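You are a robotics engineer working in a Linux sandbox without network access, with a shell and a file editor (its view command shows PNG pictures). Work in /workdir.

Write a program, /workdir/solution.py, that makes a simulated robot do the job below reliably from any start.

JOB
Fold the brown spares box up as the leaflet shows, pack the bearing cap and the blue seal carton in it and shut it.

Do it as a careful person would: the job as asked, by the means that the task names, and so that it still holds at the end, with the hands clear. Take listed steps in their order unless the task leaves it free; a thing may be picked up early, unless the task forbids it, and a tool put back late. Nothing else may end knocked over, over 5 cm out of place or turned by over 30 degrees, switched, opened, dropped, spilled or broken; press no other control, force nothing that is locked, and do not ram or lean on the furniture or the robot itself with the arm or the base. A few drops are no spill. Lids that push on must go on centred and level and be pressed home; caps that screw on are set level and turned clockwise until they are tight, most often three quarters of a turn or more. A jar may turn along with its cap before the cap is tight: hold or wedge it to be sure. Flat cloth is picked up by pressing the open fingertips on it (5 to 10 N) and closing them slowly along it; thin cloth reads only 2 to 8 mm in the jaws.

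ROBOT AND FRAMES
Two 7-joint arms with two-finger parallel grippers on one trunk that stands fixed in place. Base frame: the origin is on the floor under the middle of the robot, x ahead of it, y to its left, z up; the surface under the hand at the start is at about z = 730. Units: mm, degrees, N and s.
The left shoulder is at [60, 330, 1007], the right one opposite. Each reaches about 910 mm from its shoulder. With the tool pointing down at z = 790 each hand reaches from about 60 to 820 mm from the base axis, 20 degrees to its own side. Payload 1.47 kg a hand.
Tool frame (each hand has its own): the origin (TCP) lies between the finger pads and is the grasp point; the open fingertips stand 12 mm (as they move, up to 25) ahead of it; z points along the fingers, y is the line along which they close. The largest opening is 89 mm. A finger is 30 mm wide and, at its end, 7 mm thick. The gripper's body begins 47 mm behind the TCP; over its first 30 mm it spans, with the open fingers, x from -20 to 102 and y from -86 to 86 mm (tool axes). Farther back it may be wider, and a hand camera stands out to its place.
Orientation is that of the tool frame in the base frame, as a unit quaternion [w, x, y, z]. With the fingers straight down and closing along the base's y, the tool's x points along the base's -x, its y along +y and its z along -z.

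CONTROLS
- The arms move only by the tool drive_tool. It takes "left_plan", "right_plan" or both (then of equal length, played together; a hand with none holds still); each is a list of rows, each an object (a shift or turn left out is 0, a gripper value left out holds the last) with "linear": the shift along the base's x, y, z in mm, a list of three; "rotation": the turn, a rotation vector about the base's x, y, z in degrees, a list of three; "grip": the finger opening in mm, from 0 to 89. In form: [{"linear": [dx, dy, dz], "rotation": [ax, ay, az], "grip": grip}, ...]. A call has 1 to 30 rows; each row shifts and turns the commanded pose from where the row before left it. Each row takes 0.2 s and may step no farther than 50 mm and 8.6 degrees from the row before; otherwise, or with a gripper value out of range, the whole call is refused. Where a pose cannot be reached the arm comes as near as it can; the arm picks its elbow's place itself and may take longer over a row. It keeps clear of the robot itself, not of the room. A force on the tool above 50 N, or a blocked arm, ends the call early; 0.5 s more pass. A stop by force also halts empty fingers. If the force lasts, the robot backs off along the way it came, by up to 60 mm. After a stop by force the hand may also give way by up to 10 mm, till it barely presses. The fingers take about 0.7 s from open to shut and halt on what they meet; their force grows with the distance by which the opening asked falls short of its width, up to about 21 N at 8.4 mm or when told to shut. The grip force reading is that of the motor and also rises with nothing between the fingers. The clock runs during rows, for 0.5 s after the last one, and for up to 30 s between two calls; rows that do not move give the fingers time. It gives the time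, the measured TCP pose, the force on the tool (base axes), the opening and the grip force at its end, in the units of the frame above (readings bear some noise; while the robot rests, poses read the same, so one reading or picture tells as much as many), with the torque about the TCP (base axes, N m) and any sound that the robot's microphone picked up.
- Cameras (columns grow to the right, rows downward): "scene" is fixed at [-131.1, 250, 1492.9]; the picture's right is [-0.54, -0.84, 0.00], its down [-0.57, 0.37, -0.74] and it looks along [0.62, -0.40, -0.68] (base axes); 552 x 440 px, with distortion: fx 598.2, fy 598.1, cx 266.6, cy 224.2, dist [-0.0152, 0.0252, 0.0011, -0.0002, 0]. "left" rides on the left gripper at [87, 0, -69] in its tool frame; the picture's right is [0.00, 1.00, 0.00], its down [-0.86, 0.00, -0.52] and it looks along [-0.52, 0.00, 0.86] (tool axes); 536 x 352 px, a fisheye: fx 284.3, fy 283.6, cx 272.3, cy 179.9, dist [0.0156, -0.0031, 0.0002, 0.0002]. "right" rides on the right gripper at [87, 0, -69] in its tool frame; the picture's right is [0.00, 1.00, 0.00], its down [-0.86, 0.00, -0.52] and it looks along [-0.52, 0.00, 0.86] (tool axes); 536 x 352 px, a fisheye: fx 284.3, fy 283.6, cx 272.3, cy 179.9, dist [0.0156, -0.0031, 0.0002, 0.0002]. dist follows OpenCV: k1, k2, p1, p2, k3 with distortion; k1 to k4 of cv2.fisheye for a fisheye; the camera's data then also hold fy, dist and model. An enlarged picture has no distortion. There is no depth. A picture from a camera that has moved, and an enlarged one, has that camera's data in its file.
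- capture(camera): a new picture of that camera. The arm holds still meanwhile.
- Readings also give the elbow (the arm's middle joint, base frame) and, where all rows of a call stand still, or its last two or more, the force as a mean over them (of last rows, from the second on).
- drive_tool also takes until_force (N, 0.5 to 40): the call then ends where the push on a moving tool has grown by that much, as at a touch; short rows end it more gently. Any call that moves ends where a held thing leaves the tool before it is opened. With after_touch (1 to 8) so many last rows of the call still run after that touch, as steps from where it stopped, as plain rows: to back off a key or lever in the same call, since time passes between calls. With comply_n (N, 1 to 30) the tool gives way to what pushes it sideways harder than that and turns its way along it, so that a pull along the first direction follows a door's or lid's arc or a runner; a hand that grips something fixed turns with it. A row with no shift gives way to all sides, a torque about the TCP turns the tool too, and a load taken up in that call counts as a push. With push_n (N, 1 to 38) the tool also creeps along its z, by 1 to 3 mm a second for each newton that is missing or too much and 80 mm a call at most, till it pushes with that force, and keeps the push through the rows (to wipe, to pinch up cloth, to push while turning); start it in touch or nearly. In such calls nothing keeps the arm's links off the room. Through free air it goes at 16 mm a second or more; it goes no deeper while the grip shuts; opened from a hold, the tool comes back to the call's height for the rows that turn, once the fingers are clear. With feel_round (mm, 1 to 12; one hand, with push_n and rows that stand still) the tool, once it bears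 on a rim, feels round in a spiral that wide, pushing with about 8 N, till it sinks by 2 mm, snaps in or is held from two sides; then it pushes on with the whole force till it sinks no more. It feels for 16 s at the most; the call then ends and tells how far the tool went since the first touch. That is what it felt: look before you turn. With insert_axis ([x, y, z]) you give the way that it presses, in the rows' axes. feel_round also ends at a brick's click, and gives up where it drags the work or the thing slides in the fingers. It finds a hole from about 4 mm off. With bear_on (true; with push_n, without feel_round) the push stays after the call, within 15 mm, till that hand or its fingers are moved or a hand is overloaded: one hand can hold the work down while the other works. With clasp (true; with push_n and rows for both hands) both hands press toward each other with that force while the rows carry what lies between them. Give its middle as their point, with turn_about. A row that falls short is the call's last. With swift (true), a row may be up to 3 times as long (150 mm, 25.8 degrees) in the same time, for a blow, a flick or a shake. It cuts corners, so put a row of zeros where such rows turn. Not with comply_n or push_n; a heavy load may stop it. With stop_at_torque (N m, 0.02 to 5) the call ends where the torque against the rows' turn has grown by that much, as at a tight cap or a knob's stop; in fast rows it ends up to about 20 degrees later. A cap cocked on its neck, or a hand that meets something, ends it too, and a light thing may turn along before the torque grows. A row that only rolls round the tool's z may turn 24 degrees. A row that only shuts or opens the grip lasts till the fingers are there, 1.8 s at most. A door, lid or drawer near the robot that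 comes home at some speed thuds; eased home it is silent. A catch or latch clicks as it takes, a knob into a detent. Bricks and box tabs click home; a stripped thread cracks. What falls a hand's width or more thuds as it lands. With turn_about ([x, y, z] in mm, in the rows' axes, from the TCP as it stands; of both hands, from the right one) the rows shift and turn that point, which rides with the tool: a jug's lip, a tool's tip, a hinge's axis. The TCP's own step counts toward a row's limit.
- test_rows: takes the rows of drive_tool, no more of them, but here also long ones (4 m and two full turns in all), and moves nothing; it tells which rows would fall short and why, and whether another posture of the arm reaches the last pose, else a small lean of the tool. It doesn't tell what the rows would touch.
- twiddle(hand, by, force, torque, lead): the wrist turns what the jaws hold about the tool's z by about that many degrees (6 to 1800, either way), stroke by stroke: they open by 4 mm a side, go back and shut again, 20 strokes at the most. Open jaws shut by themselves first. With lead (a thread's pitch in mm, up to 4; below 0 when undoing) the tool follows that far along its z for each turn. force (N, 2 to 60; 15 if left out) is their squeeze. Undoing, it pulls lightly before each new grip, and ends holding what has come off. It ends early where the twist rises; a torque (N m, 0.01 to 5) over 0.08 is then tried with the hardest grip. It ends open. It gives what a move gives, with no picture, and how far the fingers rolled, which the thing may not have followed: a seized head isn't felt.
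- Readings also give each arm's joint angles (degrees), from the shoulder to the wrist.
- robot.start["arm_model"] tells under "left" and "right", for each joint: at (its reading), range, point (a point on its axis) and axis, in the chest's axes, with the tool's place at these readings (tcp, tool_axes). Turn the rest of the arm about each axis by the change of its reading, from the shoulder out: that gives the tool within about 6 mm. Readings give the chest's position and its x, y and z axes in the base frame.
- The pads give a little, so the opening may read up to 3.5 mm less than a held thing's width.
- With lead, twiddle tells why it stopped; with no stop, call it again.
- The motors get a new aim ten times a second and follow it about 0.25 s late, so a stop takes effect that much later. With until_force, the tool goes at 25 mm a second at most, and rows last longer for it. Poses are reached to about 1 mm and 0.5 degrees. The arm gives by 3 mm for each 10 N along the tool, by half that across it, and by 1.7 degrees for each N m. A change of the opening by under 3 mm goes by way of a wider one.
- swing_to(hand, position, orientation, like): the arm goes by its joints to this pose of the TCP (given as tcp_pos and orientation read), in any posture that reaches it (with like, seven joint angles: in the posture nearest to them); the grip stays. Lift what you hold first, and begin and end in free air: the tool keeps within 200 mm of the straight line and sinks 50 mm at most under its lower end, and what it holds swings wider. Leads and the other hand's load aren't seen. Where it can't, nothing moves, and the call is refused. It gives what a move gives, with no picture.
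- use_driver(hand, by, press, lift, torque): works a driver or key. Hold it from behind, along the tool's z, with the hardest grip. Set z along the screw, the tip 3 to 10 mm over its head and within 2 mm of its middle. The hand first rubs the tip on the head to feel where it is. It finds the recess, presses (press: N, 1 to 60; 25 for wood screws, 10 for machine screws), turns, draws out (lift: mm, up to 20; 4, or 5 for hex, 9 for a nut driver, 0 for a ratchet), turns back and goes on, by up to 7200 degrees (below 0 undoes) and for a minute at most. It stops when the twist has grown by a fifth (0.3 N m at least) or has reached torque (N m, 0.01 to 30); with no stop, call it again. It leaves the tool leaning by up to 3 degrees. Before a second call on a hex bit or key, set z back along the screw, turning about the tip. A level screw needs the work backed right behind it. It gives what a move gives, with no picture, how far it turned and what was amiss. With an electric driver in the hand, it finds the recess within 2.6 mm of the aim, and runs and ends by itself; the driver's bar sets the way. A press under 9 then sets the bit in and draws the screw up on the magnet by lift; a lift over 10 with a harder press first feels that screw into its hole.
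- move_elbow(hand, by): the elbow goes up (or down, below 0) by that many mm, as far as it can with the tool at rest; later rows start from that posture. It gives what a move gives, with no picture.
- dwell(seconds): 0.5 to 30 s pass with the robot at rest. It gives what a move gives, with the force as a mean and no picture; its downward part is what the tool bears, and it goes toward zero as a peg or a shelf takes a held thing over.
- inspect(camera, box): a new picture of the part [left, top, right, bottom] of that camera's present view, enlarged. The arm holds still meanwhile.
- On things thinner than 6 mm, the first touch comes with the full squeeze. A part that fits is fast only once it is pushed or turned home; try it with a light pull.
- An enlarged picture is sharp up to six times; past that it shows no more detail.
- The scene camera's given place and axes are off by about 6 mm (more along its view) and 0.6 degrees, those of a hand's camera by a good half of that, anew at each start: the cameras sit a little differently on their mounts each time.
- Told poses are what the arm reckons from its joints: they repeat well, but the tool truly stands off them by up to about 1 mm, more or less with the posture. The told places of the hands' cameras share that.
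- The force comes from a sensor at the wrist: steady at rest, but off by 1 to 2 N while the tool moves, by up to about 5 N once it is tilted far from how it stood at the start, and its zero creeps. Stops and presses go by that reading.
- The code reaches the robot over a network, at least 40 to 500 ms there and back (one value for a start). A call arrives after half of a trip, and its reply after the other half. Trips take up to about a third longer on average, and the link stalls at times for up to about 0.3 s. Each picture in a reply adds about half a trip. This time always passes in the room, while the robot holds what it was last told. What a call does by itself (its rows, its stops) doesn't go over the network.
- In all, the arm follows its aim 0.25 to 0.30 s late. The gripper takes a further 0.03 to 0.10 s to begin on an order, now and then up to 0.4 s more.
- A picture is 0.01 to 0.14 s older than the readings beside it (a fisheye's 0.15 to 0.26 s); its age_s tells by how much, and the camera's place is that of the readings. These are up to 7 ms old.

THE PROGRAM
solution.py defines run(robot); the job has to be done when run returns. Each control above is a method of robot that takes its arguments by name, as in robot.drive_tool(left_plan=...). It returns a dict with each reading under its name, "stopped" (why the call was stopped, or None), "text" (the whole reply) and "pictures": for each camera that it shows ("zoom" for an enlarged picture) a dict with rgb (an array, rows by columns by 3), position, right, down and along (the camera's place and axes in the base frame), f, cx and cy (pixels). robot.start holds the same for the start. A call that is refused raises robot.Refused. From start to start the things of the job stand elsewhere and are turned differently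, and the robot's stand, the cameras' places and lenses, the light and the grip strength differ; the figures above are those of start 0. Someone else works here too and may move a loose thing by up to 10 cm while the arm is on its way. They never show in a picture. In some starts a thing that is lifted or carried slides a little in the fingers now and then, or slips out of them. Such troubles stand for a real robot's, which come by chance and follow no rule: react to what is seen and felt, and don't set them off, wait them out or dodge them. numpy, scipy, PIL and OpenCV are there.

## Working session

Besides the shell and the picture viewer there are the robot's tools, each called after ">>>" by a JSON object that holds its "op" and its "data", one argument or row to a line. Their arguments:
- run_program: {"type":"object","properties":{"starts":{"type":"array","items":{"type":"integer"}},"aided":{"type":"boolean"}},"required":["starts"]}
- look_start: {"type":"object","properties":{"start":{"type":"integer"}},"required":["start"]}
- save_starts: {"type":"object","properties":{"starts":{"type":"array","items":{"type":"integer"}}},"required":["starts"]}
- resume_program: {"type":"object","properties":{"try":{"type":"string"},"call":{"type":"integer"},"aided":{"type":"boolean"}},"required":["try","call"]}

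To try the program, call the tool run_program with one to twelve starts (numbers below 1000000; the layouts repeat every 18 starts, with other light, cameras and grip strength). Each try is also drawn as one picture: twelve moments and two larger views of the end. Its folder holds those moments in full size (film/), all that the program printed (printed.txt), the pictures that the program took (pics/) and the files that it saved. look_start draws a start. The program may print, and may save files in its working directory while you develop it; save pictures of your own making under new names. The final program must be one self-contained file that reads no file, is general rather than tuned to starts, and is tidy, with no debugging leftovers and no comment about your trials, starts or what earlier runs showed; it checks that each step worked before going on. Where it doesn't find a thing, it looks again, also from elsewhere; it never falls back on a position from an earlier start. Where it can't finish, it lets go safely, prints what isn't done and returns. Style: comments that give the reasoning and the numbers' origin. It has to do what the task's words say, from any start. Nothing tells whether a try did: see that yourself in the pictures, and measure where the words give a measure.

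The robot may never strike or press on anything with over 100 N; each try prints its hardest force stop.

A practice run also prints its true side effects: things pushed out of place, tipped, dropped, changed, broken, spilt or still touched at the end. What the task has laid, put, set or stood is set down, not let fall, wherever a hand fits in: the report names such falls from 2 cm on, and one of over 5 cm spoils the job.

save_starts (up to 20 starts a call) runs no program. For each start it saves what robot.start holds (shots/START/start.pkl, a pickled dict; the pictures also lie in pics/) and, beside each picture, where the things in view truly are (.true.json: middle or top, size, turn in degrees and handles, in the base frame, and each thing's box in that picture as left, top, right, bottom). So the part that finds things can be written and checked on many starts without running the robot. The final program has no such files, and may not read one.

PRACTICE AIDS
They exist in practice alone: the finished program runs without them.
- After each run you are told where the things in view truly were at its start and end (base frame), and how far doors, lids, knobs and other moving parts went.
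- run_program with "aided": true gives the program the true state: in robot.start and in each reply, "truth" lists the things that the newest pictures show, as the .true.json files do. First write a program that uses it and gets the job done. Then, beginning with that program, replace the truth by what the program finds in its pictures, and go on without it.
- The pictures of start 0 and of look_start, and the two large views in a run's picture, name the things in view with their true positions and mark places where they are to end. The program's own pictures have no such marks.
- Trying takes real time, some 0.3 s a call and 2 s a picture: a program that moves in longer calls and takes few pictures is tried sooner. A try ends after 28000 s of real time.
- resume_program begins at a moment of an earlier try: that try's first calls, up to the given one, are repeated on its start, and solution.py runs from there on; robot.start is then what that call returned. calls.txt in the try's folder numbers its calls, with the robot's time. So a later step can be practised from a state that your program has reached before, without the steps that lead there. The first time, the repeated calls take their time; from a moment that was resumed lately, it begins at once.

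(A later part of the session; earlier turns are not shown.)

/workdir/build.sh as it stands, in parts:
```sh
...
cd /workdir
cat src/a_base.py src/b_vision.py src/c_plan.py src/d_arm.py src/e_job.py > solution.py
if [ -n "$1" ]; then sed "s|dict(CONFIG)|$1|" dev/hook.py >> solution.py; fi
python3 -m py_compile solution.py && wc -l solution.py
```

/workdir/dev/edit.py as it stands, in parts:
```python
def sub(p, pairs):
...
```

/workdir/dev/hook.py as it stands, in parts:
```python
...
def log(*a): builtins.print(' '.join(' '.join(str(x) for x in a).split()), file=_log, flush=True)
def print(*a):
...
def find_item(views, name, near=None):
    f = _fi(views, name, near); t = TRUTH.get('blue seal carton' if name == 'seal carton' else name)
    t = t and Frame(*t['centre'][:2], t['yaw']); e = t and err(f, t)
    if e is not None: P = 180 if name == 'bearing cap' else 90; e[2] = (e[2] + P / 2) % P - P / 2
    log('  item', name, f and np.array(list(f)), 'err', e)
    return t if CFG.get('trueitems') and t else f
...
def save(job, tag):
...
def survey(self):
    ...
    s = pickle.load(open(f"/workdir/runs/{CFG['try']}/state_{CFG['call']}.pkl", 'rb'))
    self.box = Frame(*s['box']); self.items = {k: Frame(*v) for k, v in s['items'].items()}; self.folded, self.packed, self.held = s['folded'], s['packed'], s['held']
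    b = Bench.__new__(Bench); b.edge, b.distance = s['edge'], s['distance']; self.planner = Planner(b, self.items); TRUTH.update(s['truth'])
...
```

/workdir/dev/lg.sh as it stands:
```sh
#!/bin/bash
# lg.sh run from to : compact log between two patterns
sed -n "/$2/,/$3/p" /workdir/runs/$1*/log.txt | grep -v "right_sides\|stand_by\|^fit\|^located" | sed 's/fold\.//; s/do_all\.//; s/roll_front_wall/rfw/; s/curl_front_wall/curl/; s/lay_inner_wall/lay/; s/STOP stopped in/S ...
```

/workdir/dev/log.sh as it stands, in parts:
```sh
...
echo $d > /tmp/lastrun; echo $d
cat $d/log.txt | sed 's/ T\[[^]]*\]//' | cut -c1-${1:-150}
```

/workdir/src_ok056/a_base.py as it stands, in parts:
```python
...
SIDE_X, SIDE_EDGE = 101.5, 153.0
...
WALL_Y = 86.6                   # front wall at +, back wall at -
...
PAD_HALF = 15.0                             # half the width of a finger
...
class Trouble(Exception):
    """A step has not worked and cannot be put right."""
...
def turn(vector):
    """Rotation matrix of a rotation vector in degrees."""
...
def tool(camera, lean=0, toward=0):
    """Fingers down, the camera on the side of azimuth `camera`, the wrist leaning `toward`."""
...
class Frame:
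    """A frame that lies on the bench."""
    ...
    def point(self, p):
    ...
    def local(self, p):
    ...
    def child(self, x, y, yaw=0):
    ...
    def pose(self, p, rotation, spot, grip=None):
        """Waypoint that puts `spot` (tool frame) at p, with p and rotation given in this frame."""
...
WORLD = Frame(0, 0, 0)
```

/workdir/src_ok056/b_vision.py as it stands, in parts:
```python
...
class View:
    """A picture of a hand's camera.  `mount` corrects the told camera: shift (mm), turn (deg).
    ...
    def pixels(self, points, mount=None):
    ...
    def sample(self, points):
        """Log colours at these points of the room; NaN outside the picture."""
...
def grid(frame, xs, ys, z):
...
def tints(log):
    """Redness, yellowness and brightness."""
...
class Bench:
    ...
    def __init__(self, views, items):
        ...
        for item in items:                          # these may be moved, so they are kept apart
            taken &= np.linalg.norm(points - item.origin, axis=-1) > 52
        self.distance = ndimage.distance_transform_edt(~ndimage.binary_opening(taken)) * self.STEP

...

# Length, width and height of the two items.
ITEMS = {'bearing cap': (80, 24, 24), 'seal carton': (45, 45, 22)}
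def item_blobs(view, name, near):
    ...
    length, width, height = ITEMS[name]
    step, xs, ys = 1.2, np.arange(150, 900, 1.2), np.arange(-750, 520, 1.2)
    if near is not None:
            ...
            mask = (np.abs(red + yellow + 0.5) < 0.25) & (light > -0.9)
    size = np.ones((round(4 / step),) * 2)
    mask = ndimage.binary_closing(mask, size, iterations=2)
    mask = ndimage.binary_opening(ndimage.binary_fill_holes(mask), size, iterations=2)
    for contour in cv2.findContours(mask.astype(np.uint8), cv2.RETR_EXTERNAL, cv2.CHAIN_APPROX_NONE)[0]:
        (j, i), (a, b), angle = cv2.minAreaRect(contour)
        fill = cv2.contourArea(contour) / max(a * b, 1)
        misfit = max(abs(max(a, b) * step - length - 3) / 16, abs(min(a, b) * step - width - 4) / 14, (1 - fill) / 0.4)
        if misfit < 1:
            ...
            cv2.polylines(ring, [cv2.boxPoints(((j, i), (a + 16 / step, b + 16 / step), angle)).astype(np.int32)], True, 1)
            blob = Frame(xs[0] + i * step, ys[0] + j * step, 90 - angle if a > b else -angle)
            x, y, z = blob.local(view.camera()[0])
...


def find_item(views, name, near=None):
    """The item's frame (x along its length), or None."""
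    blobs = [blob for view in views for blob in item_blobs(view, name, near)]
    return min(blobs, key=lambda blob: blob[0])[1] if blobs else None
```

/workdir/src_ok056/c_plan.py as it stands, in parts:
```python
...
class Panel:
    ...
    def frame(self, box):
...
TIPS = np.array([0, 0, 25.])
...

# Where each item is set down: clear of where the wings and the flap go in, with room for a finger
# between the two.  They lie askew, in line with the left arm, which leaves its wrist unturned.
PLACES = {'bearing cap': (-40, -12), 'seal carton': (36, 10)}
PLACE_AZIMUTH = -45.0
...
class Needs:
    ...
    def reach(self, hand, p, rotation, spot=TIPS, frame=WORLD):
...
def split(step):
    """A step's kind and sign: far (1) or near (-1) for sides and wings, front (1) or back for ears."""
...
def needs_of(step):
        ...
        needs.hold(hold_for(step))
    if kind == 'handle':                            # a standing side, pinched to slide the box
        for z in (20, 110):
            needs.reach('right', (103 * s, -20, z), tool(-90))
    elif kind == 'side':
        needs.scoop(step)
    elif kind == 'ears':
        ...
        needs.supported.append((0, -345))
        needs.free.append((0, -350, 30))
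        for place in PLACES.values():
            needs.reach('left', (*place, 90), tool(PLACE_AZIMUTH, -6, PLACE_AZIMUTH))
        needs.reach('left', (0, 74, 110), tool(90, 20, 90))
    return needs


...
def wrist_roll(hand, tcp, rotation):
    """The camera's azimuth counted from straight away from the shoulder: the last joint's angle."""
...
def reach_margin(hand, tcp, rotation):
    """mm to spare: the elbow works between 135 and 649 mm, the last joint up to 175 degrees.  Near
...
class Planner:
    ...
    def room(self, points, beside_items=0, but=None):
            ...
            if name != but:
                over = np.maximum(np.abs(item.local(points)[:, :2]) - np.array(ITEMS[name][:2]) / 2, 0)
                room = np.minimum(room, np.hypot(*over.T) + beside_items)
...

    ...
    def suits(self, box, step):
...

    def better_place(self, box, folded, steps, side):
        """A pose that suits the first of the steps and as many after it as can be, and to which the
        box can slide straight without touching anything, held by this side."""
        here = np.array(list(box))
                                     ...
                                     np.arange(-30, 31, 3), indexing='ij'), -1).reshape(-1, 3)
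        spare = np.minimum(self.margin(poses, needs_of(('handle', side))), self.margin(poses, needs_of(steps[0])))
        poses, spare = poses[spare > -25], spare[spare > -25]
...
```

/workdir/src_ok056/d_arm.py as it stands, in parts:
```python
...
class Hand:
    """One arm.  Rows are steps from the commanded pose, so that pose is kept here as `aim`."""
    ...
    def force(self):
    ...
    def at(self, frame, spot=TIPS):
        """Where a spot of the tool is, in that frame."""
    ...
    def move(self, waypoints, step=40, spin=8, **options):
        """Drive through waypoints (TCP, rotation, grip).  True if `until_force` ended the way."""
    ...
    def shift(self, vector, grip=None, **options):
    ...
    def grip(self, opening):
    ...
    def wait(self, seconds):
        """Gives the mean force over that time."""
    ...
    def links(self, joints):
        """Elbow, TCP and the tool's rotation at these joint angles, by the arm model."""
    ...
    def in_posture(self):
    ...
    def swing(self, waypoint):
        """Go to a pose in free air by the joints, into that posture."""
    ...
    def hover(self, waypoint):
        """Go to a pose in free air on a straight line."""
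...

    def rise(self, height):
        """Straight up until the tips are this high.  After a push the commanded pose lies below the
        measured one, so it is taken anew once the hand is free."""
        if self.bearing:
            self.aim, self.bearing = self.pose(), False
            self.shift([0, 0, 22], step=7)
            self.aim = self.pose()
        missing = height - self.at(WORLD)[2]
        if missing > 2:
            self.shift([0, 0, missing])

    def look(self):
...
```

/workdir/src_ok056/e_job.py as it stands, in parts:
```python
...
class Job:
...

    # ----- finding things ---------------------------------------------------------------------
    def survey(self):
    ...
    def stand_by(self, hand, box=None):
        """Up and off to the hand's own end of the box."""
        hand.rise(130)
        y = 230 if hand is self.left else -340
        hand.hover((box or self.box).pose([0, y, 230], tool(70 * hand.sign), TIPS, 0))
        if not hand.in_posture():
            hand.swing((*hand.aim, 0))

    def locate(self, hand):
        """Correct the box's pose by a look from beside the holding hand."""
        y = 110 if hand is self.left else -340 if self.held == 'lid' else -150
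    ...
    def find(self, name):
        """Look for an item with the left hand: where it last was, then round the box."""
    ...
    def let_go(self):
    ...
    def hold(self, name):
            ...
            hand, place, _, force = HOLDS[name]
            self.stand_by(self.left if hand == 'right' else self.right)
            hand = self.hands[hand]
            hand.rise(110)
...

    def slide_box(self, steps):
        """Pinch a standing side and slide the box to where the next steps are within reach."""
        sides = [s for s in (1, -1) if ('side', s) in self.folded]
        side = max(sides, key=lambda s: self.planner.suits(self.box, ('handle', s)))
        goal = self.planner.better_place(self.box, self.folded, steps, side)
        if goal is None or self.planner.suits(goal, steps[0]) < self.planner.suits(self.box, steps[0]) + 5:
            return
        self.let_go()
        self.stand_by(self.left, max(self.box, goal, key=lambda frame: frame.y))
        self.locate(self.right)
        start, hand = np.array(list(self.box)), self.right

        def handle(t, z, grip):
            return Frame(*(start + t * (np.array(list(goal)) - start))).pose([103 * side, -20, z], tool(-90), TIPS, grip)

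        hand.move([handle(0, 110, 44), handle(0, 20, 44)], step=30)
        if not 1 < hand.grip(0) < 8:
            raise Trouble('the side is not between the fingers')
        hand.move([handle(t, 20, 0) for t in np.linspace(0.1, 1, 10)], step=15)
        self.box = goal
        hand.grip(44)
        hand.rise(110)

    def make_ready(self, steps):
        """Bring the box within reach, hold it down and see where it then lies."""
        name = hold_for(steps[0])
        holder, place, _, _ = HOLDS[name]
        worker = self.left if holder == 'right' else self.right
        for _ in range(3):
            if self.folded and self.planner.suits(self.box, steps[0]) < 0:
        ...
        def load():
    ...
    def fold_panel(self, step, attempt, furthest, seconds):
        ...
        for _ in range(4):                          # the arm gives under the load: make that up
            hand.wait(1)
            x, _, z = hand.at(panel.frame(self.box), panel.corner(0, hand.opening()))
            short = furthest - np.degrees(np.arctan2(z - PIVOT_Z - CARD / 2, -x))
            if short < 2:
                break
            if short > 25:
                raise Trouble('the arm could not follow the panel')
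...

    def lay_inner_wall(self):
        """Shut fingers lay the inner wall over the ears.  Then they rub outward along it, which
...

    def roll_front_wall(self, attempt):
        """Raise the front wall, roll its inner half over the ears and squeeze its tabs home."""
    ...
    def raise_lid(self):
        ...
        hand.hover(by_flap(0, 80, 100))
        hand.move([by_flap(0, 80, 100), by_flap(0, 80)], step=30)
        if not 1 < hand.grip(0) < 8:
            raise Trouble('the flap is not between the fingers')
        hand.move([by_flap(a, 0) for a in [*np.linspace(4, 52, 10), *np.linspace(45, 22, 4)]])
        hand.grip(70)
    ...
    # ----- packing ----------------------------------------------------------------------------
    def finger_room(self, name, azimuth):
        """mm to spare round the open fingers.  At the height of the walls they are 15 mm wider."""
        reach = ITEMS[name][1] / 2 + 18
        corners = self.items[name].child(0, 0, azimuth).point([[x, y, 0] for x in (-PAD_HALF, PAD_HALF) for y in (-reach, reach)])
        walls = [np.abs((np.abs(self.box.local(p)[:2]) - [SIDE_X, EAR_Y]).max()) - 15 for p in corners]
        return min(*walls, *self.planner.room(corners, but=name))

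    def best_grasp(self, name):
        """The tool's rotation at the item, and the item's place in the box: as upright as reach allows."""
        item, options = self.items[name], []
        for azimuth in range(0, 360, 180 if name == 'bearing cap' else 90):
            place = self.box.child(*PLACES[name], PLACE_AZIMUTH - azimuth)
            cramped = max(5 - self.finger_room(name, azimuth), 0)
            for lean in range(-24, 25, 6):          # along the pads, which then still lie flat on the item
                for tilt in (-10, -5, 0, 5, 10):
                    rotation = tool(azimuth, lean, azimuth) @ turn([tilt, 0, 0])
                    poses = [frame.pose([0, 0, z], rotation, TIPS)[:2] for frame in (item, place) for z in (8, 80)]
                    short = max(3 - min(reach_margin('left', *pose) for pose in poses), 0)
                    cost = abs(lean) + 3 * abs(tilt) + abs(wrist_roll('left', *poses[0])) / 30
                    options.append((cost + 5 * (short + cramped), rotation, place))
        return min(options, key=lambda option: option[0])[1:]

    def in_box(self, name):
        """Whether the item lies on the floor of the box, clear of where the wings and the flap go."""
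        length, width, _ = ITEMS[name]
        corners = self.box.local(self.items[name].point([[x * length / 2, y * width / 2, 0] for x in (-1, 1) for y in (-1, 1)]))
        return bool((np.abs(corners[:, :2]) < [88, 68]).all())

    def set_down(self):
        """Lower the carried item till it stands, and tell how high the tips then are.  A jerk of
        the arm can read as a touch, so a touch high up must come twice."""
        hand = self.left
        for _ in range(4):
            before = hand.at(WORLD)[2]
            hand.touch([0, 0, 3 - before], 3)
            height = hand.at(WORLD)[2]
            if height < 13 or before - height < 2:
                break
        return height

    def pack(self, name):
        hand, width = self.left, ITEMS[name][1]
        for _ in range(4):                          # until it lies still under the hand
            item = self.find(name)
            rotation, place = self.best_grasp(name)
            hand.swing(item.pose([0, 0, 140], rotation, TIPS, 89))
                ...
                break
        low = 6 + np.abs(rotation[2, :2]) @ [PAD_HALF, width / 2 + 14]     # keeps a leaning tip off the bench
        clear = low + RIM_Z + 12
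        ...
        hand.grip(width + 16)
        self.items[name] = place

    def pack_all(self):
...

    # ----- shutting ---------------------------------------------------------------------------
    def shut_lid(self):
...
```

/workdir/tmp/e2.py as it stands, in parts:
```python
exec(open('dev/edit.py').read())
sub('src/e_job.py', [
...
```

```bash
cd /workdir && cat > dev/t10.py <<'EOF'
import pickle,glob,sys,numpy as np
exec(''.join(open('/workdir/src/'+f).read() for f in ('a_base.py','b_vision.py','c_plan.py','d_arm.py')))
np.set_printoptions(precision=0,suppress=True,linewidth=200)
st=pickle.load(open('/workdir/shots/0/start.pkl','rb'))
H={n[0]:Hand(None,n,st) for n in ('left','right')}
import re
for r in sorted(sum([glob.glob(f'/workdir/runs/{a}*') for a in sys.argv[1:]],[])):
    last={}
    for l in open(r+'/joints.txt'):
        m=re.match(r'(\d+) (\w+) (\w) \[(.*)\]',l)
        if not m: continue
        q=np.array(m[4].split(),float); h=H[m[3]]
        if m[2]=='swing_to' and m[3] in last:
            q0=last[m[3]]; T=np.linspace(0,1,21)
            P=np.array([h.links(q0+t*(q-q0))[1] for t in T]); L=P[0]+T[:,None]*(P[-1]-P[0])
            d=P-L; k=np.argmax(np.linalg.norm(d,axis=1))
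            if np.linalg.norm(d[k])>90: print(r[-10:],m[1],m[3],P[0]-[0,0,730],P[-1]-[0,0,730],'dev',d[k],'maxx',P[:,0].max().round(),'minz',(P[:,2].min()-730).round())
        last[m[3]]=q
EOF
python3 dev/t10.py 056 052_start6
```

```text
052_start6 16 r [ 269. -502.  256.] [ 268. -497.  254.] dev [ -74.   46. -172.] maxx 276.0 minz 83.0
052_start6 24 l [528.  14. 259.] [522.   8. 252.] dev [-30.  22. 170.] maxx 528.0 minz 252.0
052_start6 68 r [ 428. -536.  254.] [ 430. -536.  257.] dev [ -24.   13. -128.] maxx 430.0 minz 127.0
052_start6 96 r [ 429. -534.  256.] [ 426. -541.  253.] dev [-17.  17. -90.] maxx 429.0 minz 165.0
052_start6 130 r [ 399. -502.  257.] [ 394. -500.  256.] dev [ -36.   27. -118.] maxx 399.0 minz 139.0
052_start6 235 l [432.  83. 250.] [435.  82. 256.] dev [-6. 12. 93.] maxx 436.0 minz 250.0
052_start6 256 r [ 496. -478.  178.] [ 387. -399.  127.] dev [ -82.  -17. -125.] maxx 496.0 minz 18.0
052_start6 272 r [ 498. -486.  256.] [ 500. -490.  259.] dev [-11.  10. -92.] maxx 500.0 minz 165.0
056_start1 95 r [ 565. -383.  253.] [ 562. -383.  253.] dev [ -37.   12. -133.] maxx 565.0 minz 120.0
56_start15 23 l [621.  39. 260.] [618.  30. 254.] dev [-101.   54.  344.] maxx 624.0 minz 254.0
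56_start17 58 l [317.  48. 259.] [318.  48. 258.] dev [ -32.   29. -111.] maxx 318.0 minz 148.0
56_start17 108 l [374.  45. 247.] [375.  43. 252.] dev [ -26.   11. -103.] maxx 375.0 minz 147.0
056_start2 23 l [607. -25. 252.] [616. -17. 261.] dev [-130.   80.  413.] maxx 628.0 minz 252.0
056_start3 88 l [390.  96. 255.] [391.  99. 257.] dev [-31.  14. -88.] maxx 391.0 minz 167.0
056_start3 180 l [388. 186. 245.] [391. 176. 259.] dev [ -50.   14. -145.] maxx 391.0 minz 108.0
056_start3 260 l [393. 187. 252.] [390. 183. 254.] dev [ -49.   13. -127.] maxx 393.0 minz 126.0
056_start7 23 l [617. -19. 251.] [621. -12. 255.] dev [-143.   85.  430.] maxx 633.0 minz 251.0
056_start7 306 l [423. -52. 175.] [356.  65. 241.] dev [-32.   5. -86.] maxx 423.0 minz 115.0
056_start8 23 l [ 550. -107.  248.] [ 552. -108.  251.] dev [-124.  110.  437.] maxx 576.0 minz 248.0
056_start9 100 r [ 528. -343.  253.] [ 527. -337.  253.] dev [ -38.    6. -147.] maxx 528.0 minz 106.0
056_start9 273 l [397. 225. 253.] [395. 222. 255.] dev [ -55.   11. -130.] maxx 397.0 minz 124.0
```

```bash
cd /workdir && for s in 2 8 1 17 3 7 9 15; do echo == $s $(grep "make_ready', 'front'" runs/056_start$s/log.txt | cut -d']' -f2); dev/lg.sh 056_start$s/ "make_ready', 'front'" "make_ready', 'flap'" 200 2>/dev/null | grep -A12 "rfw.lay" | grep "rfw\|lay" | sed 's/ o \[[^]]*\]//; s/| \[[^]]*\]//' | awk 'NR>=2 && NR<=5 || NR==8 || NR==9 || /click/' | cut -c1-120; done 2>&1 | head -90
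```

```text
== 2 Ls=87 Rs=84 LF=89 RF=87 LB=87 RB=88
== 8 Ls=88 Rs=80 LF=91 RF=90 LB=89 RB=90
== 1 Ls=85 Rs=85 LF=88 RF=89 LB=90 RB=88
== 17 Ls=84 Rs=86 LF=88 RF=87 LB=89 RB=86
== 3 Ls=85 Rs=86 LF=88 RF=87 LB=89 RB=86
== 7 Ls=84 Rs=86 LF=90 RF=86 LB=89 RB=85
== 9 Ls=84 Rs=86 LF=89 RF=88 LB=89 RB=87
== 15 Ls=82 Rs=88 LF=93 RF=87 LB=88 RB=86
```

```bash
cd /workdir && for s in 2 8 1 17 3 7 9 15; do echo == $s; grep "lay_inner\|roll_front_wall l\|click" runs/056_start$s/log.txt | sed 's/ o \[[^]]*\]//; s/| \[[^]]*\]//; s/roll_front_wall/rfw/; s/lay_inner_wall/lay/; s/ \+/ /g' | awk 'NR==3 || NR==4 || NR==5 || NR==8 || NR==9 || /click/' | cut -d' ' -f3- | cut -c1-110; done 2>&1 | head -90
```

```text
== 2
rfw.lay l [ 1.3 66.1 58.4] F [ 0.8 -1.2 6.9] g0.0 | Rs=88 fw=89 wt=70 iw=10 
lay.wait l [ 1.5 66.6 57.6] F [ 0.8 -1.1 6.2] g0.0 | RF=89 fw=88 wt=73 
rfw.lay l [ 0.9 42.8 48.6] F [-0.2 1.4 3.6] g0.0 | Rs=89 RF=90 fw=90 wt=90 iw=8 
fold.rfw l [ 0.3 65.1 34.5] F [ 0.3 -1.6 3.2] g47.6 | Rs=90 LF=90 RF=90 fw=88 wt=97 iw=11 
fold.rfw l [ 0.3 71.7 25.1] F [-0.3 3.1 8.4] g30.1 | wt=98 iw=44 
rfw.touch l [ 1. 74.6 53.4] F [-0.7 1.5 6. ] g0.0 | wt=81 iw=98 {'heard': 'click, click'}
== 8
rfw.lay l [ 0.8 68.1 57.8] F [1.1 0.2 6.9] g0.0 | Rs=86 LF=91 RF=93 fw=88 wt=74 iw=10 
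lay.wait l [ 0.6 68.4 56.7] F [ 1.1 -0.1 6.3] g0.0 | Rs=87 fw=87 wt=77 
rfw.lay l [ 0.4 44.9 48.2] F [0.1 2.4 4.2] g0.0 | Ls=91 Rs=89 LF=94 RF=94 fw=91 wt=90 iw=9 
fold.rfw l [ 0.1 67. 35. ] F [-0.3 0.3 3.5] g48.5 | Rs=90 fw=88 wt=97 iw=11 
fold.rfw l [ 0.6 74. 25.5] F [-0.4 4.5 8.8] g30.0 | fw=89 iw=45 
rfw.touch l [ 0.2 75.7 52. ] F [-1. 0.8 5.1] g0.0 | wt=81 iw=98 {'heard': 'click, click'}
== 1
rfw.lay l [ 2. 66.8 56.5] F [ 0.7 -1.5 7.6] g0.0 | Rs=88 fw=88 wt=76 iw=10 
lay.wait l [ 2. 66.9 56.2] F [ 0.9 -1.4 7.1] g0.0 | wt=77 
rfw.lay l [ 1.9 42.9 47.8] F [ 0.6 -0.1 3.8] g0.0 | Rs=89 RF=93 fw=90 wt=86 iw=14 
fold.rfw l [ 1.1 67.3 33.6] F [-0.4 0.1 2.9] g47.9 | Rs=90 LF=90 RF=90 fw=88 wt=97 iw=14 
fold.rfw l [ 1.4 72.8 22.9] F [-0.1 -1.4 4.9] g30.8 | wt=98 iw=46 
rfw.touch l [ 1. 76. 53.4] F [-2.4 0.9 9.1] g0.0 | wt=81 iw=98 {'heard': 'click, click'}
== 17
rfw.lay l [ 0.7 68.3 56.5] F [ 0.3 -0.7 7.1] g0.0 | RF=89 fw=88 wt=77 iw=10 
lay.wait l [ 1. 68.4 55.6] F [ 0.2 -0.9 6.3] g0.0 | fw=87 wt=79 
rfw.lay l [ 0.3 44.7 47.8] F [0.3 1.3 3.8] g0.0 | Rs=89 RF=90 fw=90 wt=91 iw=8 
fold.rfw l [ 0.8 67.1 35.1] F [ 0.4 -1.8 5.3] g48.0 | Rs=90 fw=85 wt=92 iw=18 
fold.rfw l [ 0.6 73.6 22. ] F [ 0.5 -1.9 4.9] g30.4 | LF=90 RF=90 fw=88 wt=97 iw=48 
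rfw.touch l [ 0.9 76.9 53.2] F [-1.1 2.6 10.7] g0.0 | wt=81 iw=98 {'heard': 'click, click'}
== 3
rfw.lay l [ 0.7 68. 56.1] F [ 0.1 -0.6 6.2] g0.0 | Rs=88 RF=89 fw=87 wt=78 iw=10 
lay.wait l [ 0.7 68.2 55.4] F [ 0. -0.6 5.8] g0.0 | LF=89 fw=86 wt=80 
rfw.lay l [ 0.5 43.7 47. ] F [-0.1 1.3 3.8] g0.0 | Rs=89 LF=90 RF=90 fw=90 wt=91 iw=8 
fold.rfw l [ 0.1 67.1 34.1] F [ 0.5 -0.7 3.5] g48.4 | Rs=90 LF=90 RF=90 fw=87 wt=97 iw=12 
fold.rfw l [-0.1 73.5 23.3] F [-1. 0. 5.1] g30.8 | fw=88 wt=98 iw=46 
rfw.touch l [ 0.9 76.4 53.2] F [-0.7 1.5 8.9] g0.0 | wt=81 iw=98 {'heard': 'click, click'}
== 7
rfw.lay l [ 0.4 67.4 57. ] F [ 0.5 -0.7 6.6] g0.0 | Rs=88 RF=89 fw=87 wt=77 iw=10 
lay.wait l [ 0.4 67.3 56.7] F [ 0.3 -0.6 5.7] g0.0 | wt=78 
rfw.lay l [ 0.4 43.3 48.6] F [0.3 1.7 3.6] g0.0 | Rs=89 LF=91 RF=90 fw=90 wt=90 iw=8 
fold.rfw l [ 1. 66.4 35.4] F [ 0.1 -0.7 3.9] g47.5 | Rs=90 RF=90 fw=87 wt=95 iw=14 
fold.rfw l [ 1.1 73.1 24.7] F [-0.6 2.4 6.9] g30.0 | fw=88 wt=97 iw=46 
rfw.touch l [ 1. 76.4 52.4] F [-1.6 1.3 6.9] g0.0 | wt=81 iw=98 {'heard': 'click, click'}
== 9
rfw.lay l [ 0.2 67.7 55. ] F [ 1.3 -0.3 6. ] g0.0 | RF=89 fw=88 wt=80 iw=9 
lay.wait l [ 0.2 67.7 55. ] F [ 0.6 -0.6 6. ] g0.0 | 
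rfw.lay l [-0.4 43.9 46.7] F [-0.7 1.1 3.1] g0.0 | Rs=90 RF=91 fw=90 wt=92 iw=8 
fold.rfw l [ 0.3 66.4 34.2] F [-1.1 -2.4 4. ] g48.7 | wt=94 iw=16 
fold.rfw l [ 0.7 72.4 21.7] F [ 0.2 -1.4 0.1] g31.3 | LF=90 RF=90 fw=88 wt=96 iw=47 STOP stopped in row 4 (lef
rfw.touch l [ 0.4 77.1 52.3] F [-2.4 0.8 8.2] g0.0 | wt=81 iw=98 {'heard': 'click, click'}
== 15
rfw.lay l [-0.5 67.9 55.5] F [ 0.2 -2. 7. ] g0.0 | RF=89 fw=87 wt=79 iw=9 
lay.wait l [-0.6 68.2 55. ] F [ 0.1 -1.8 6.7] g0.0 | wt=81 
rfw.lay l [-0.4 43.9 46.7] F [-0.1 0.5 4.5] g0.0 | Ls=90 LF=91 RF=90 fw=90 wt=92 iw=8 
fold.rfw l [-0.9 65.6 34.5] F [-0.7 -3.1 6.1] g48.3 | fw=85 wt=91 iw=20 
fold.rfw l [-0.7 71.7 22.8] F [ 1.4 -4.2 2.3] g31.2 | LF=90 RF=90 fw=88 wt=96 iw=46 STOP stopped in row 4 (lef
rfw.touch l [ 0.3 77.5 53.5] F [-3.4 2. 12.7] g0.0 | wt=81 iw=98 {'heard': 'click, click'}
```

```bash
cd /workdir && python3 -c "
import pickle,glob,numpy as np
from PIL import Image
fs=[f for f in sorted(glob.glob('runs/056_start7/look_*.pkl')) if int(f[-8:-4])>320][:9]
print(fs)
ims=[pickle.load(open(f,'rb'))['picture']['rgb'] for f in fs]
Image.fromarray(np.vstack([np.hstack(ims[i:i+3]) for i in (0,3,6)])).save('tmp/a.png')
print(pickle.load(open(fs[1],'rb'))['truth']['bearing cap'])
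"
```

```text
['runs/056_start7/look_0324.pkl', 'runs/056_start7/look_0328.pkl', 'runs/056_start7/look_0335.pkl', 'runs/056_start7/look_0339.pkl', 'runs/056_start7/look_0343.pkl', 'runs/056_start7/look_0357.pkl', 'runs/056_start7/look_0360.pkl', 'runs/056_start7/look_0364.pkl', 'runs/056_start7/look_0368.pkl']
{'name': 'bearing cap', 'centre': [368.0, -41.0, 742.0], 'size': [80.0, 24.0, 24.0], 'yaw': -152.0, 'tilt': 0, 'foot_top_z': [730.0, 754.0], 'n': 328}
```

View /workdir/tmp/a.png

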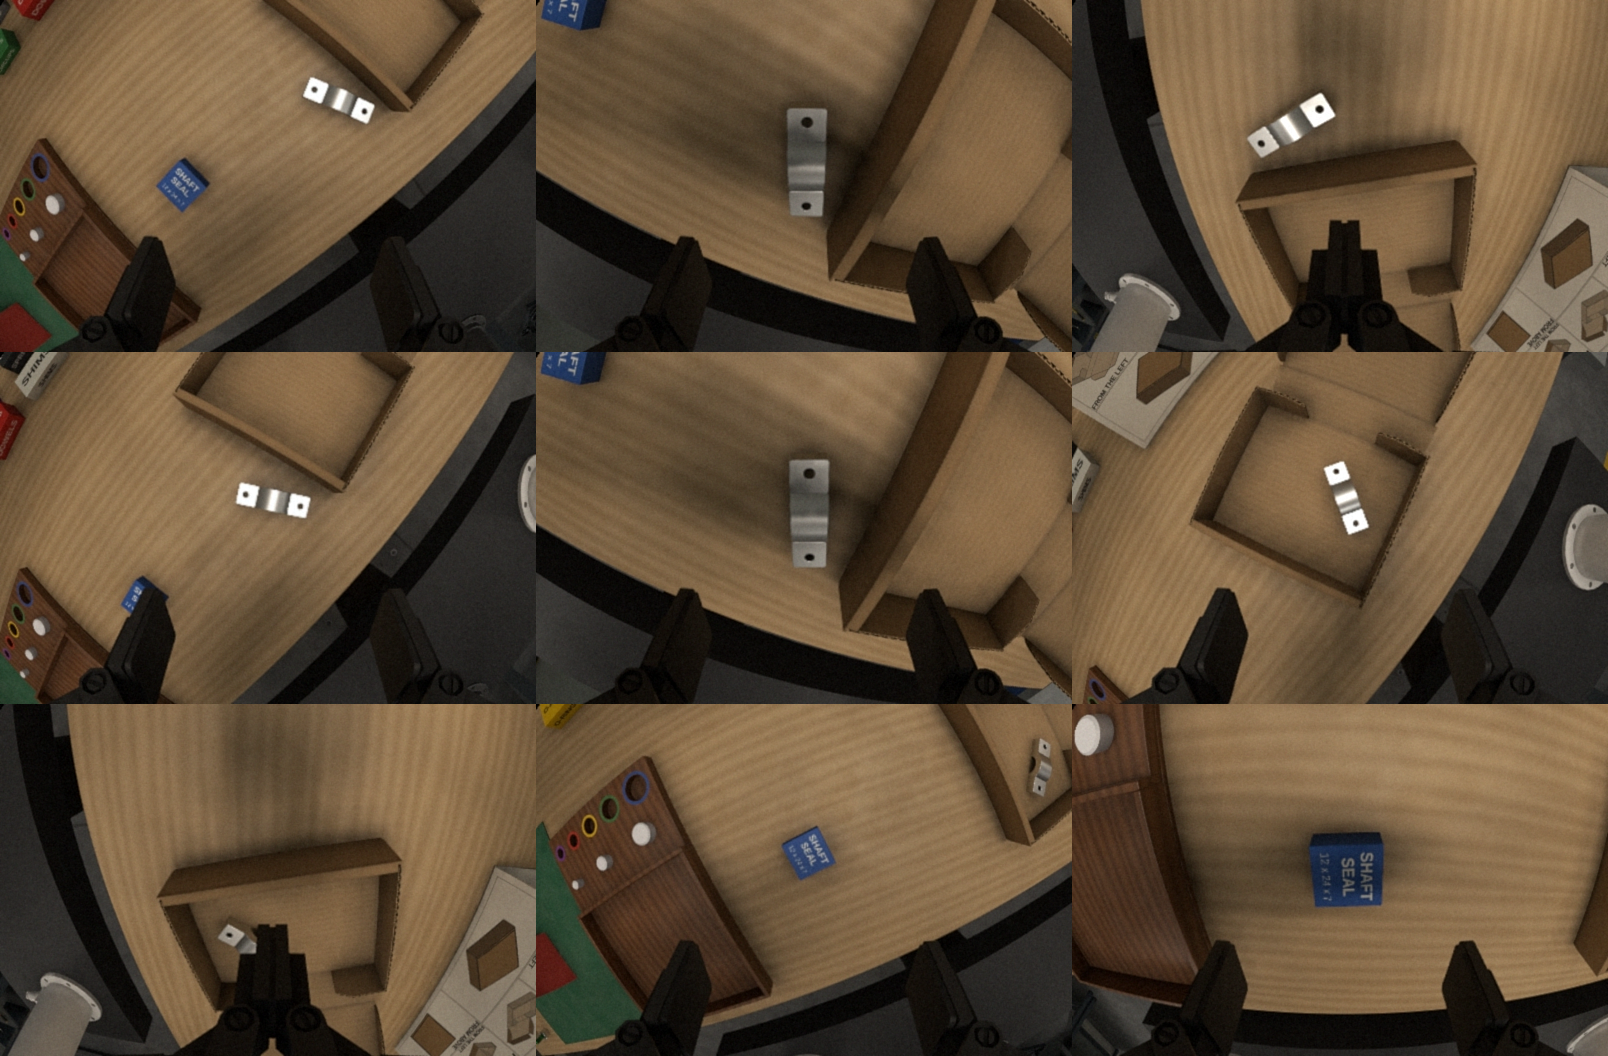

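```bash
cd /workdir && cat > tmp/e3.py <<'EOF'
exec(open('dev/edit.py').read())
sub('src/d_arm.py', [
(("    def rise(self, height):", "        missing = height"),
'''    def rise(self, height):
        """Straight up until the tips are this high.  After a push the commanded pose lies up to
        30 mm below the measured one, so it is taken anew once the hand is free."""
        if self.bearing:
            pressing, self.aim, self.bearing = self.at(WORLD)[2], self.pose(), False
            for lift in (22, 14, 14):
                self.shift([0, 0, lift], step=7)
                self.aim = self.pose()
                if self.at(WORLD)[2] > pressing + 4:
                    break
'''),
])
sub('src/b_vision.py', [
("taken &= np.linalg.norm(points - item.origin, axis=-1) > 52", "taken &= np.linalg.norm(points - item.origin, axis=-1) > 52"),
(("# Length, width and height of the two items.", "    step, xs, ys = 1.2"),
'''# Length, width and height of the two items as they may lie: a carton that slips can land on its edge.
ITEMS = {'bearing cap': [(80, 24, 24)], 'seal carton': [(45, 45, 22), (45, 22, 45)]}


class Item(Frame):
    """Where an item lies, x along its length."""

    def __init__(self, x, y, yaw, size):
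        super().__init__(x, y, yaw)
        self.length, self.width, _ = size

    def corners(self, half_length, half_width, azimuth=0):
        return self.child(0, 0, azimuth).point([[x * half_length, y * half_width, 0] for x in (-1, 1) for y in (-1, 1)])


def item_blobs(view, name, size, near):
    """Blobs of the item's colour that lie on bare bench or card, each with how ill it fits its shape."""
    length, width, height = size
'''),
("""    size = np.ones((round(4 / step),) * 2)
    mask = ndimage.binary_closing(mask, size, iterations=2)
    mask = ndimage.binary_opening(ndimage.binary_fill_holes(mask), size, iterations=2)
""", """    brush = np.ones((round(4 / step),) * 2)
    mask = ndimage.binary_closing(mask, brush, iterations=2)
    mask = ndimage.binary_opening(ndimage.binary_fill_holes(mask), brush, iterations=2)
"""),
("fill = cv2.contourArea(contour) / max(a * b, 1)", "fill = cv2.contourArea(contour) / max(a * b, 1)     # on its side, the cap's arch fills only 0.6"),
("(1 - fill) / 0.4)", "(1 - fill) / 0.5)"),
("blob = Frame(xs[0] + i * step, ys[0] + j * step, 90 - angle if a > b else -angle)", "blob = Item(xs[0] + i * step, ys[0] + j * step, 90 - angle if a > b else -angle, size)"),
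('''    """The item's frame (x along its length), or None."""
    blobs = [blob for view in views for blob in item_blobs(view, name, near)]''',
'''    """The blob that fits the item best, or None."""
    blobs = [blob for view in views for size in ITEMS[name] for blob in item_blobs(view, name, size, near)]'''),
])
sub('src/c_plan.py', [
("# Where each item is set down:", """# Hand, place and camera's azimuth for pinching a standing wall to slide the box: either side, or
# the front wall, above any item beside it, once the raised lid is in the right hand's way.
HANDLES = {1: ('right', (103, -20, 20), -90), -1: ('right', (-103, -20, 20), -90), 0: ('left', (0, 83.4, 34), 0)}

# Where each item is set down:"""),
("""    if kind == 'handle':                            # a standing side, pinched to slide the box
        for z in (20, 110):
            needs.reach('right', (103 * s, -20, z), tool(-90))
""", """    if kind == 'handle':
        hand, (x, y, low), camera = HANDLES[s]
        for z in (low, 110):
            needs.reach(hand, (x, y, z), tool(camera))
"""),
("""        needs.free.append((0, -350, 30))
""", """        needs.free.append((0, -350, 30))
        # Room for a finger between the tray and an item beside it.
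        needs.free += [(x, 96, 24) for x in range(-111, 112, 37)] + [(x, y, 24) for x in (-111, 111) for y in range(-80, 81, 32)]
"""),
("np.array(ITEMS[name][:2]) / 2, 0)", "[item.length / 2, item.width / 2], 0)"),
("def better_place(self, box, folded, steps, side):", "def better_place(self, box, folded, steps, handle):"),
("box can slide straight without touching anything, held by this side.", "box can slide straight without touching anything, held by this handle."),
("needs_of(('handle', side))", "needs_of(('handle', handle))"),
])
sub('src/e_job.py', [
("""        y = 230 if hand is self.left else -340
        hand.hover((box or self.box).pose([0, y, 230], tool(70 * hand.sign), TIPS, 0))
        if not hand.in_posture():
            hand.swing((*hand.aim, 0))
""", """        y = 230 if hand is self.left else -340
        low, high = ((box or self.box).pose([0, y, z], tool(70 * hand.sign), TIPS, 0) for z in (230, 320))
        hand.hover(low)
        if not hand.in_posture():
            hand.hover(high)                        # a swing may stray far and sink by 50: above the leaflet's 265
            hand.swing(high)
"""),
(("    def slide_box(self, steps):", "    def make_ready"),
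'''    def slide_box(self, steps):
        """Pinch a standing wall and slide the box to where the next steps have reach and room."""
        handles = [0] if 'back' in self.folded else [s for s in (1, -1) if ('side', s) in self.folded]
        handle = max(handles, key=lambda s: self.planner.suits(self.box, ('handle', s)))
        goal = self.planner.better_place(self.box, self.folded, steps, handle)
        if goal is None or self.planner.suits(goal, steps[0]) < self.planner.suits(self.box, steps[0]) + 5:
            return
        name, (x, y, low), camera = HANDLES[handle]
        hand, other = self.hands[name], self.other(name)
        self.let_go()
        self.stand_by(other, max(self.box, goal, key=lambda frame: frame.y * other.sign))
        self.locate(hand)
        start, end = np.array(list(self.box)), np.array(list(goal))

        def pinch(t, z, grip):
            return Frame(*(start + t * (end - start))).pose([x, y, z], tool(camera), TIPS, grip)

        hand.move([pinch(0, 110, 44), pinch(0, low, 44)], step=30)
        if not 1 < hand.grip(0) < 12:
            raise Trouble('the wall is not between the fingers')
        hand.move([pinch(t, low, 0) for t in np.linspace(0.1, 1, 10)], step=15)
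        self.box = goal
        hand.grip(44)
        hand.rise(110)

'''),
("""    # ----- finding things ---""", """    def other(self, name):
        return self.left if name == 'right' else self.right

    # ----- finding things ---"""),
("            self.stand_by(self.left if hand == 'right' else self.right)\n", "            self.stand_by(self.other(hand))\n"),
("        worker = self.left if holder == 'right' else self.right\n", "        worker = self.other(holder)\n"),
("""        hand.wait(1)
        hand.move([self.pad(-1, 44, 46, 0, 0)], step=8)
        load = (hand.force() - free)[2]             # the creases push back with 8 N
        hand.move([self.pad(-1, 43, 62, 0, 0)], step=8)
        return load > 3
""", """        load = (hand.wait(1) - free)[2]             # the creases push back with 6 N
        hand.move([self.pad(-1, 44, 46, 0, 0)], step=8)
        hand.move([self.pad(-1, 43, 62, 0, 0)], step=8)
        return load > 2.5
"""),
("""        hand.move([by_flap(0, 80, 100), by_flap(0, 80)], step=30)
""", """        hand.move([by_flap(0, 80, 100), by_flap(0, 80)], step=30)
        # The jaws stand the leaning flap up slowly; a sudden pinch jerks the box under the holding hand.
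        hand.move([by_flap(0, opening) for opening in (64, 48, 34, 24, 18, 14, 10, 6, 6)])
"""),
(("    def finger_room(self, name, azimuth):", "    def set_down"),
'''    def finger_room(self, name, azimuth):
        """mm to spare round the open fingers: to the box's walls, at whose height they are 10 mm
        wider, and to everything else."""
        item = self.items[name]
        corners = item.corners(PAD_HALF, item.width / 2 + 19, azimuth)
        walls = np.abs((np.abs(self.box.local(corners)[:, :2]) - [SIDE_X, WALL_Y]).max(1)) - 10
        return walls.min(), self.planner.room(corners, but=name).min()

    def azimuths(self, name):
        """The turns of the tool at which the jaws close across the item's width."""
        return range(0, 360, 90 if self.items[name].length == self.items[name].width else 180)

    def best_grasp(self, name):
        """The tool's rotation at the item, and the item's place in the box: as upright as reach allows."""
        item, options = self.items[name], []
        for azimuth in self.azimuths(name):
            place = self.box.child(*PLACES[name], PLACE_AZIMUTH - azimuth)
            cramped = max(5 - min(self.finger_room(name, azimuth)), 0)
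            for lean in range(-24, 25, 6):          # along the pads, which then still lie flat on the item
                for tilt in (-10, -5, 0, 5, 10):
                    rotation = tool(azimuth, lean, azimuth) @ turn([tilt, 0, 0])
                    poses = [frame.pose([0, 0, z], rotation, TIPS)[:2] for frame in (item, place) for z in (8, 80)]
                    short = max(3 - min(reach_margin('left', *pose) for pose in poses), 0)
                    cost = abs(lean) + 3 * abs(tilt) + abs(wrist_roll('left', *poses[0])) / 30
                    options.append((cost + 5 * (short + cramped), rotation, place))
        return min(options, key=lambda option: option[0])[1:]

    def in_box(self, name):
        """Whether the item lies on the floor of the box, clear of where the wings and the flap go."""
        item = self.items[name]
        return (np.abs(self.box.local(item.corners(item.length / 2, item.width / 2))[:, :2]) < [88, 68]).all()

'''),
("""        hand, width = self.left, ITEMS[name][1]
        for _ in range(4):                          # until it lies still under the hand
            item = self.find(name)
""", """        hand = self.left
        for _ in range(4):                          # until it lies still under the hand
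            item = self.find(name)
            outside = (np.abs(self.box.local(item.origin)[:2]) > [SIDE_X, WALL_Y]).any()
            if outside and all(self.finger_room(name, azimuth)[0] < 2 for azimuth in self.azimuths(name)):
                self.slide_box(['back'])
                self.locate(hand)
                item = self.find(name)
"""),
("        low = 6 + np.abs", "        width = item.width\n        low = 6 + np.abs"),
(("        self.items[name] = place\n", "    # ----- shutting"),
'''        item.__init__(*place, (item.length, width, 0))

    def pack_next(self, attempt):
        """The cap goes first, unless the carton lies in the way of the fingers."""
        def room(name):
            return min(max(self.finger_room(name, a)[1] for a in self.azimuths(name)), 0) if name in self.items else 0

        self.locate(self.left)
        name = max((name for name in ITEMS if name not in self.packed), key=room)
        # Even what has slipped into the box is set down anew, unless the fingers cannot get at it.
        if attempt < 4 or not (self.find(name) and self.in_box(name)):
            self.pack(name)
        self.find(name)
        if not self.in_box(name):
            raise Trouble(f'the {name} is not in the box')
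        self.packed.append(name)
        del self.items[name]

    def pack_all(self):
        self.let_go()
        self.stand_by(self.right)
        for _ in ITEMS:
            self.persist(self.pack_next, 7)

'''),
("        item.__init__(*place, (item.length, width, 0))\n", "        self.items[name] = Item(*place, item.size)\n"),
])
sub('src/b_vision.py', [("        self.length, self.width, _ = size\n", "        self.size = size\n        self.length, self.width, _ = size\n")])
sub('dev/hook.py', [
("self.items = {k: Frame(*v) for k, v in s['items'].items()}", "self.items = {k: Item(*v, ITEMS[k][0]) for k, v in s['items'].items()}"),
("    t = t and Frame(*t['centre'][:2], t['yaw']); e", "    t = t and Item(*t['centre'][:2], t['yaw'], ITEMS[name][0]); e"),
("log('  item', name, f and np.array(list(f)), 'err', e)", "log('  item', name, f and np.array(list(f)), f and f.size, 'err', e)"),
])
EOF
python3 tmp/e3.py && ./build.sh "dict()" && cat > dev/t11.py <<'EOF'
# item finder on all saved looks: misses / false positives
import pickle,glob,sys,numpy as np
exec(''.join(open('/workdir/src/'+f).read() for f in ('a_base.py','b_vision.py')))
np.set_printoptions(precision=1,suppress=True,linewidth=200)
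n=ok=0
for f in sorted(sum([glob.glob(f'/workdir/runs/{a}*/look_*.pkl') for a in sys.argv[1:]],[])):
    L=pickle.load(open(f,'rb'))
    if not any(b in ('find','pack') for b in L['by']) and L['call']>15: continue
    v=View(L['picture'],L['mount'])
    for name,key in (('bearing cap','bearing cap'),('seal carton','blue seal carton')):
        t=L['truth'].get(key); it=find_item([v],name); n+=1
        if it is None: continue
        e=np.hypot(it.x-t['centre'][0],it.y-t['centre'][1]) if t else 999
        if e>8 or it.size!=ITEMS[name][0]: print(f[14:],L['by'][-2:],name,np.array(list(it)),it.size,'err',round(e,1),t and t['n'])
        else: ok+=1
print(n,ok)
EOF
time python3 dev/t11.py 056 053 052
```

```text
1588 solution.py
052_start13/look_0274.pkl ['pack_all', 'find'] seal carton [517.9 119.7 -50.2] (45, 45, 22) err 9.8 274
052_start16/look_0005.pkl ['survey', 'survey'] bearing cap [408.7 311.7  29.2] (80, 24, 24) err 8.8 5
052_start16/look_0005.pkl ['survey', 'survey'] seal carton [605.3 220.1 -53.1] (45, 45, 22) err 9.8 5
052_start16/look_0008.pkl ['survey', 'survey'] seal carton [599.2 230.6  37.6] (45, 45, 22) err 14.0 8
052_start16/look_0011.pkl ['survey', 'survey'] bearing cap [411.4 310.6  29. ] (80, 24, 24) err 10.1 11
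052_start16/look_0011.pkl ['survey', 'survey'] seal carton [607.4 219.6  36.9] (45, 45, 22) err 11.7 11
052_start6/look_0008.pkl ['survey', 'survey'] seal carton [317.3 141.  -54.8] (45, 22, 45) err 22.5 8
053_start14/look_0008.pkl ['survey', 'survey'] bearing cap [744.   97.3 -51.3] (80, 24, 24) err 13.3 8
053_start14/look_0008.pkl ['survey', 'survey'] seal carton [571.8 106.2 -90. ] (45, 45, 22) err 8.2 8
053_start14/look_0014.pkl ['survey', 'survey'] bearing cap [746.4  97.7 -51.9] (80, 24, 24) err 14.7 14
053_start14/look_0014.pkl ['survey', 'survey'] seal carton [574.2 107.4 -90. ] (45, 45, 22) err 9.7 14
053_start2/look_0008.pkl ['survey', 'survey'] seal carton [573.5  90.1  78.7] (45, 45, 22) err 8.4 8
053_start2/look_0014.pkl ['survey', 'survey'] bearing cap [615.2   3.3  85.6] (80, 24, 24) err 8.9 14
053_start2/look_0014.pkl ['survey', 'survey'] seal carton [575.7  89.5  78.7] (45, 45, 22) err 9.3 14
053_start8/look_0008.pkl ['survey', 'survey'] seal carton [456.9 -52.1  19.7] (45, 22, 45) err 17.5 8
056_start1/look_0270.pkl ['pack_all', 'pack'] seal carton [646.  344.1 -47.3] (45, 45, 22) err 9.3 270
056_start15/look_0008.pkl ['survey', 'survey'] bearing cap [674.1 171.1  31.8] (80, 24, 24) err 13.2 8
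056_start15/look_0008.pkl ['survey', 'survey'] seal carton [544.9 116.   64.7] (45, 45, 22) err 11.0 8
056_start15/look_0014.pkl ['survey', 'survey'] bearing cap [676.1 169.8  31.5] (80, 24, 24) err 12.5 14
056_start15/look_0014.pkl ['survey', 'survey'] seal carton [546.7 114.8  63.4] (45, 45, 22) err 10.2 14
056_start15/look_0299.pkl ['pack_all', 'pack'] seal carton [626.4 367.8   0. ] (45, 45, 22) err 275.4 299
056_start2/look_0008.pkl ['survey', 'survey'] seal carton [573.6  90.7  78.7] (45, 45, 22) err 9.0 8
056_start2/look_0014.pkl ['survey', 'survey'] bearing cap [614.9   3.3  85.3] (80, 24, 24) err 8.7 14
056_start2/look_0014.pkl ['survey', 'survey'] seal carton [575.2  89.5  79.4] (45, 45, 22) err 9.0 14
056_start3/look_0014.pkl ['survey', 'survey'] seal carton [345.4 168.3  78.7] (45, 45, 22) err 8.1 14
056_start7/look_0014.pkl ['survey', 'survey'] bearing cap [377.3  57.8  18.9] (80, 24, 24) err 8.2 14
056_start7/look_0339.pkl ['pack', 'find'] seal carton [426.6 154.8 -90. ] (45, 22, 45) err 14.0 339
056_start8/look_0008.pkl ['survey', 'survey'] seal carton [456.9 -52.1  19.7] (45, 22, 45) err 17.5 8
056_start8/look_0299.pkl ['pack_all', 'pack'] seal carton [444.8 -29.8  30.5] (45, 45, 22) err 8.1 299
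350 252
real	0m45.681s
user	0m43.218s
sys	0m3.961s
```

```bash
cd /workdir && python3 - <<'EOF'
import pickle,numpy as np
from PIL import Image,ImageDraw
exec(''.join(open('/workdir/src/'+f).read() for f in ('a_base.py','b_vision.py')))
ims=[]
for f in ('0299','0295','0005'):
    L=pickle.load(open(f'runs/056_start15/look_{f}.pkl','rb')); v=View(L['picture'],L['mount'])
    im=Image.fromarray(L['picture']['rgb']); u=v.pixels(np.array([626.4,367.8,741])); ImageDraw.Draw(im).ellipse([u[0]-20,u[1]-20,u[0]+20,u[1]+20],outline='red'); ims.append(np.array(im))
    if f=='0299': print([(m,list(b)) for m,b in item_blobs(v,'seal carton',(45,45,22),None)]); print([x.round(2) for x in tints(v.sample(grid(WORLD,np.arange(620,632,3.),np.arange(362,374,3.),11)))])
Image.fromarray(np.hstack(ims)).save('tmp/a.png')
EOF
```

```text
[(np.float64(1.1237596105282586), [626.4, 367.79999999999995, 0.0])]
[array([[0.14, 0.19, 0.28, 0.33],
       [0.12, 0.14, 0.21, 0.26],
       [0.1 , 0.1 , 0.12, 0.14],
       [0.1 , 0.09, 0.09, 0.1 ]], dtype=float32), array([[-0.01, -0.01, -0.03, -0.04],
       [-0.04, -0.04, -0.04, -0.03],
       [-0.07, -0.07, -0.05, -0.03],
       [-0.07, -0.06, -0.05, -0.04]], dtype=float32), array([[-1.68, -1.85, -2.18, -2.35],
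       [-1.41, -1.54, -1.86, -2.04],
       [-1.07, -1.16, -1.38, -1.52],
       [-0.99, -1.07, -1.22, -1.3 ]], dtype=float32)]
```

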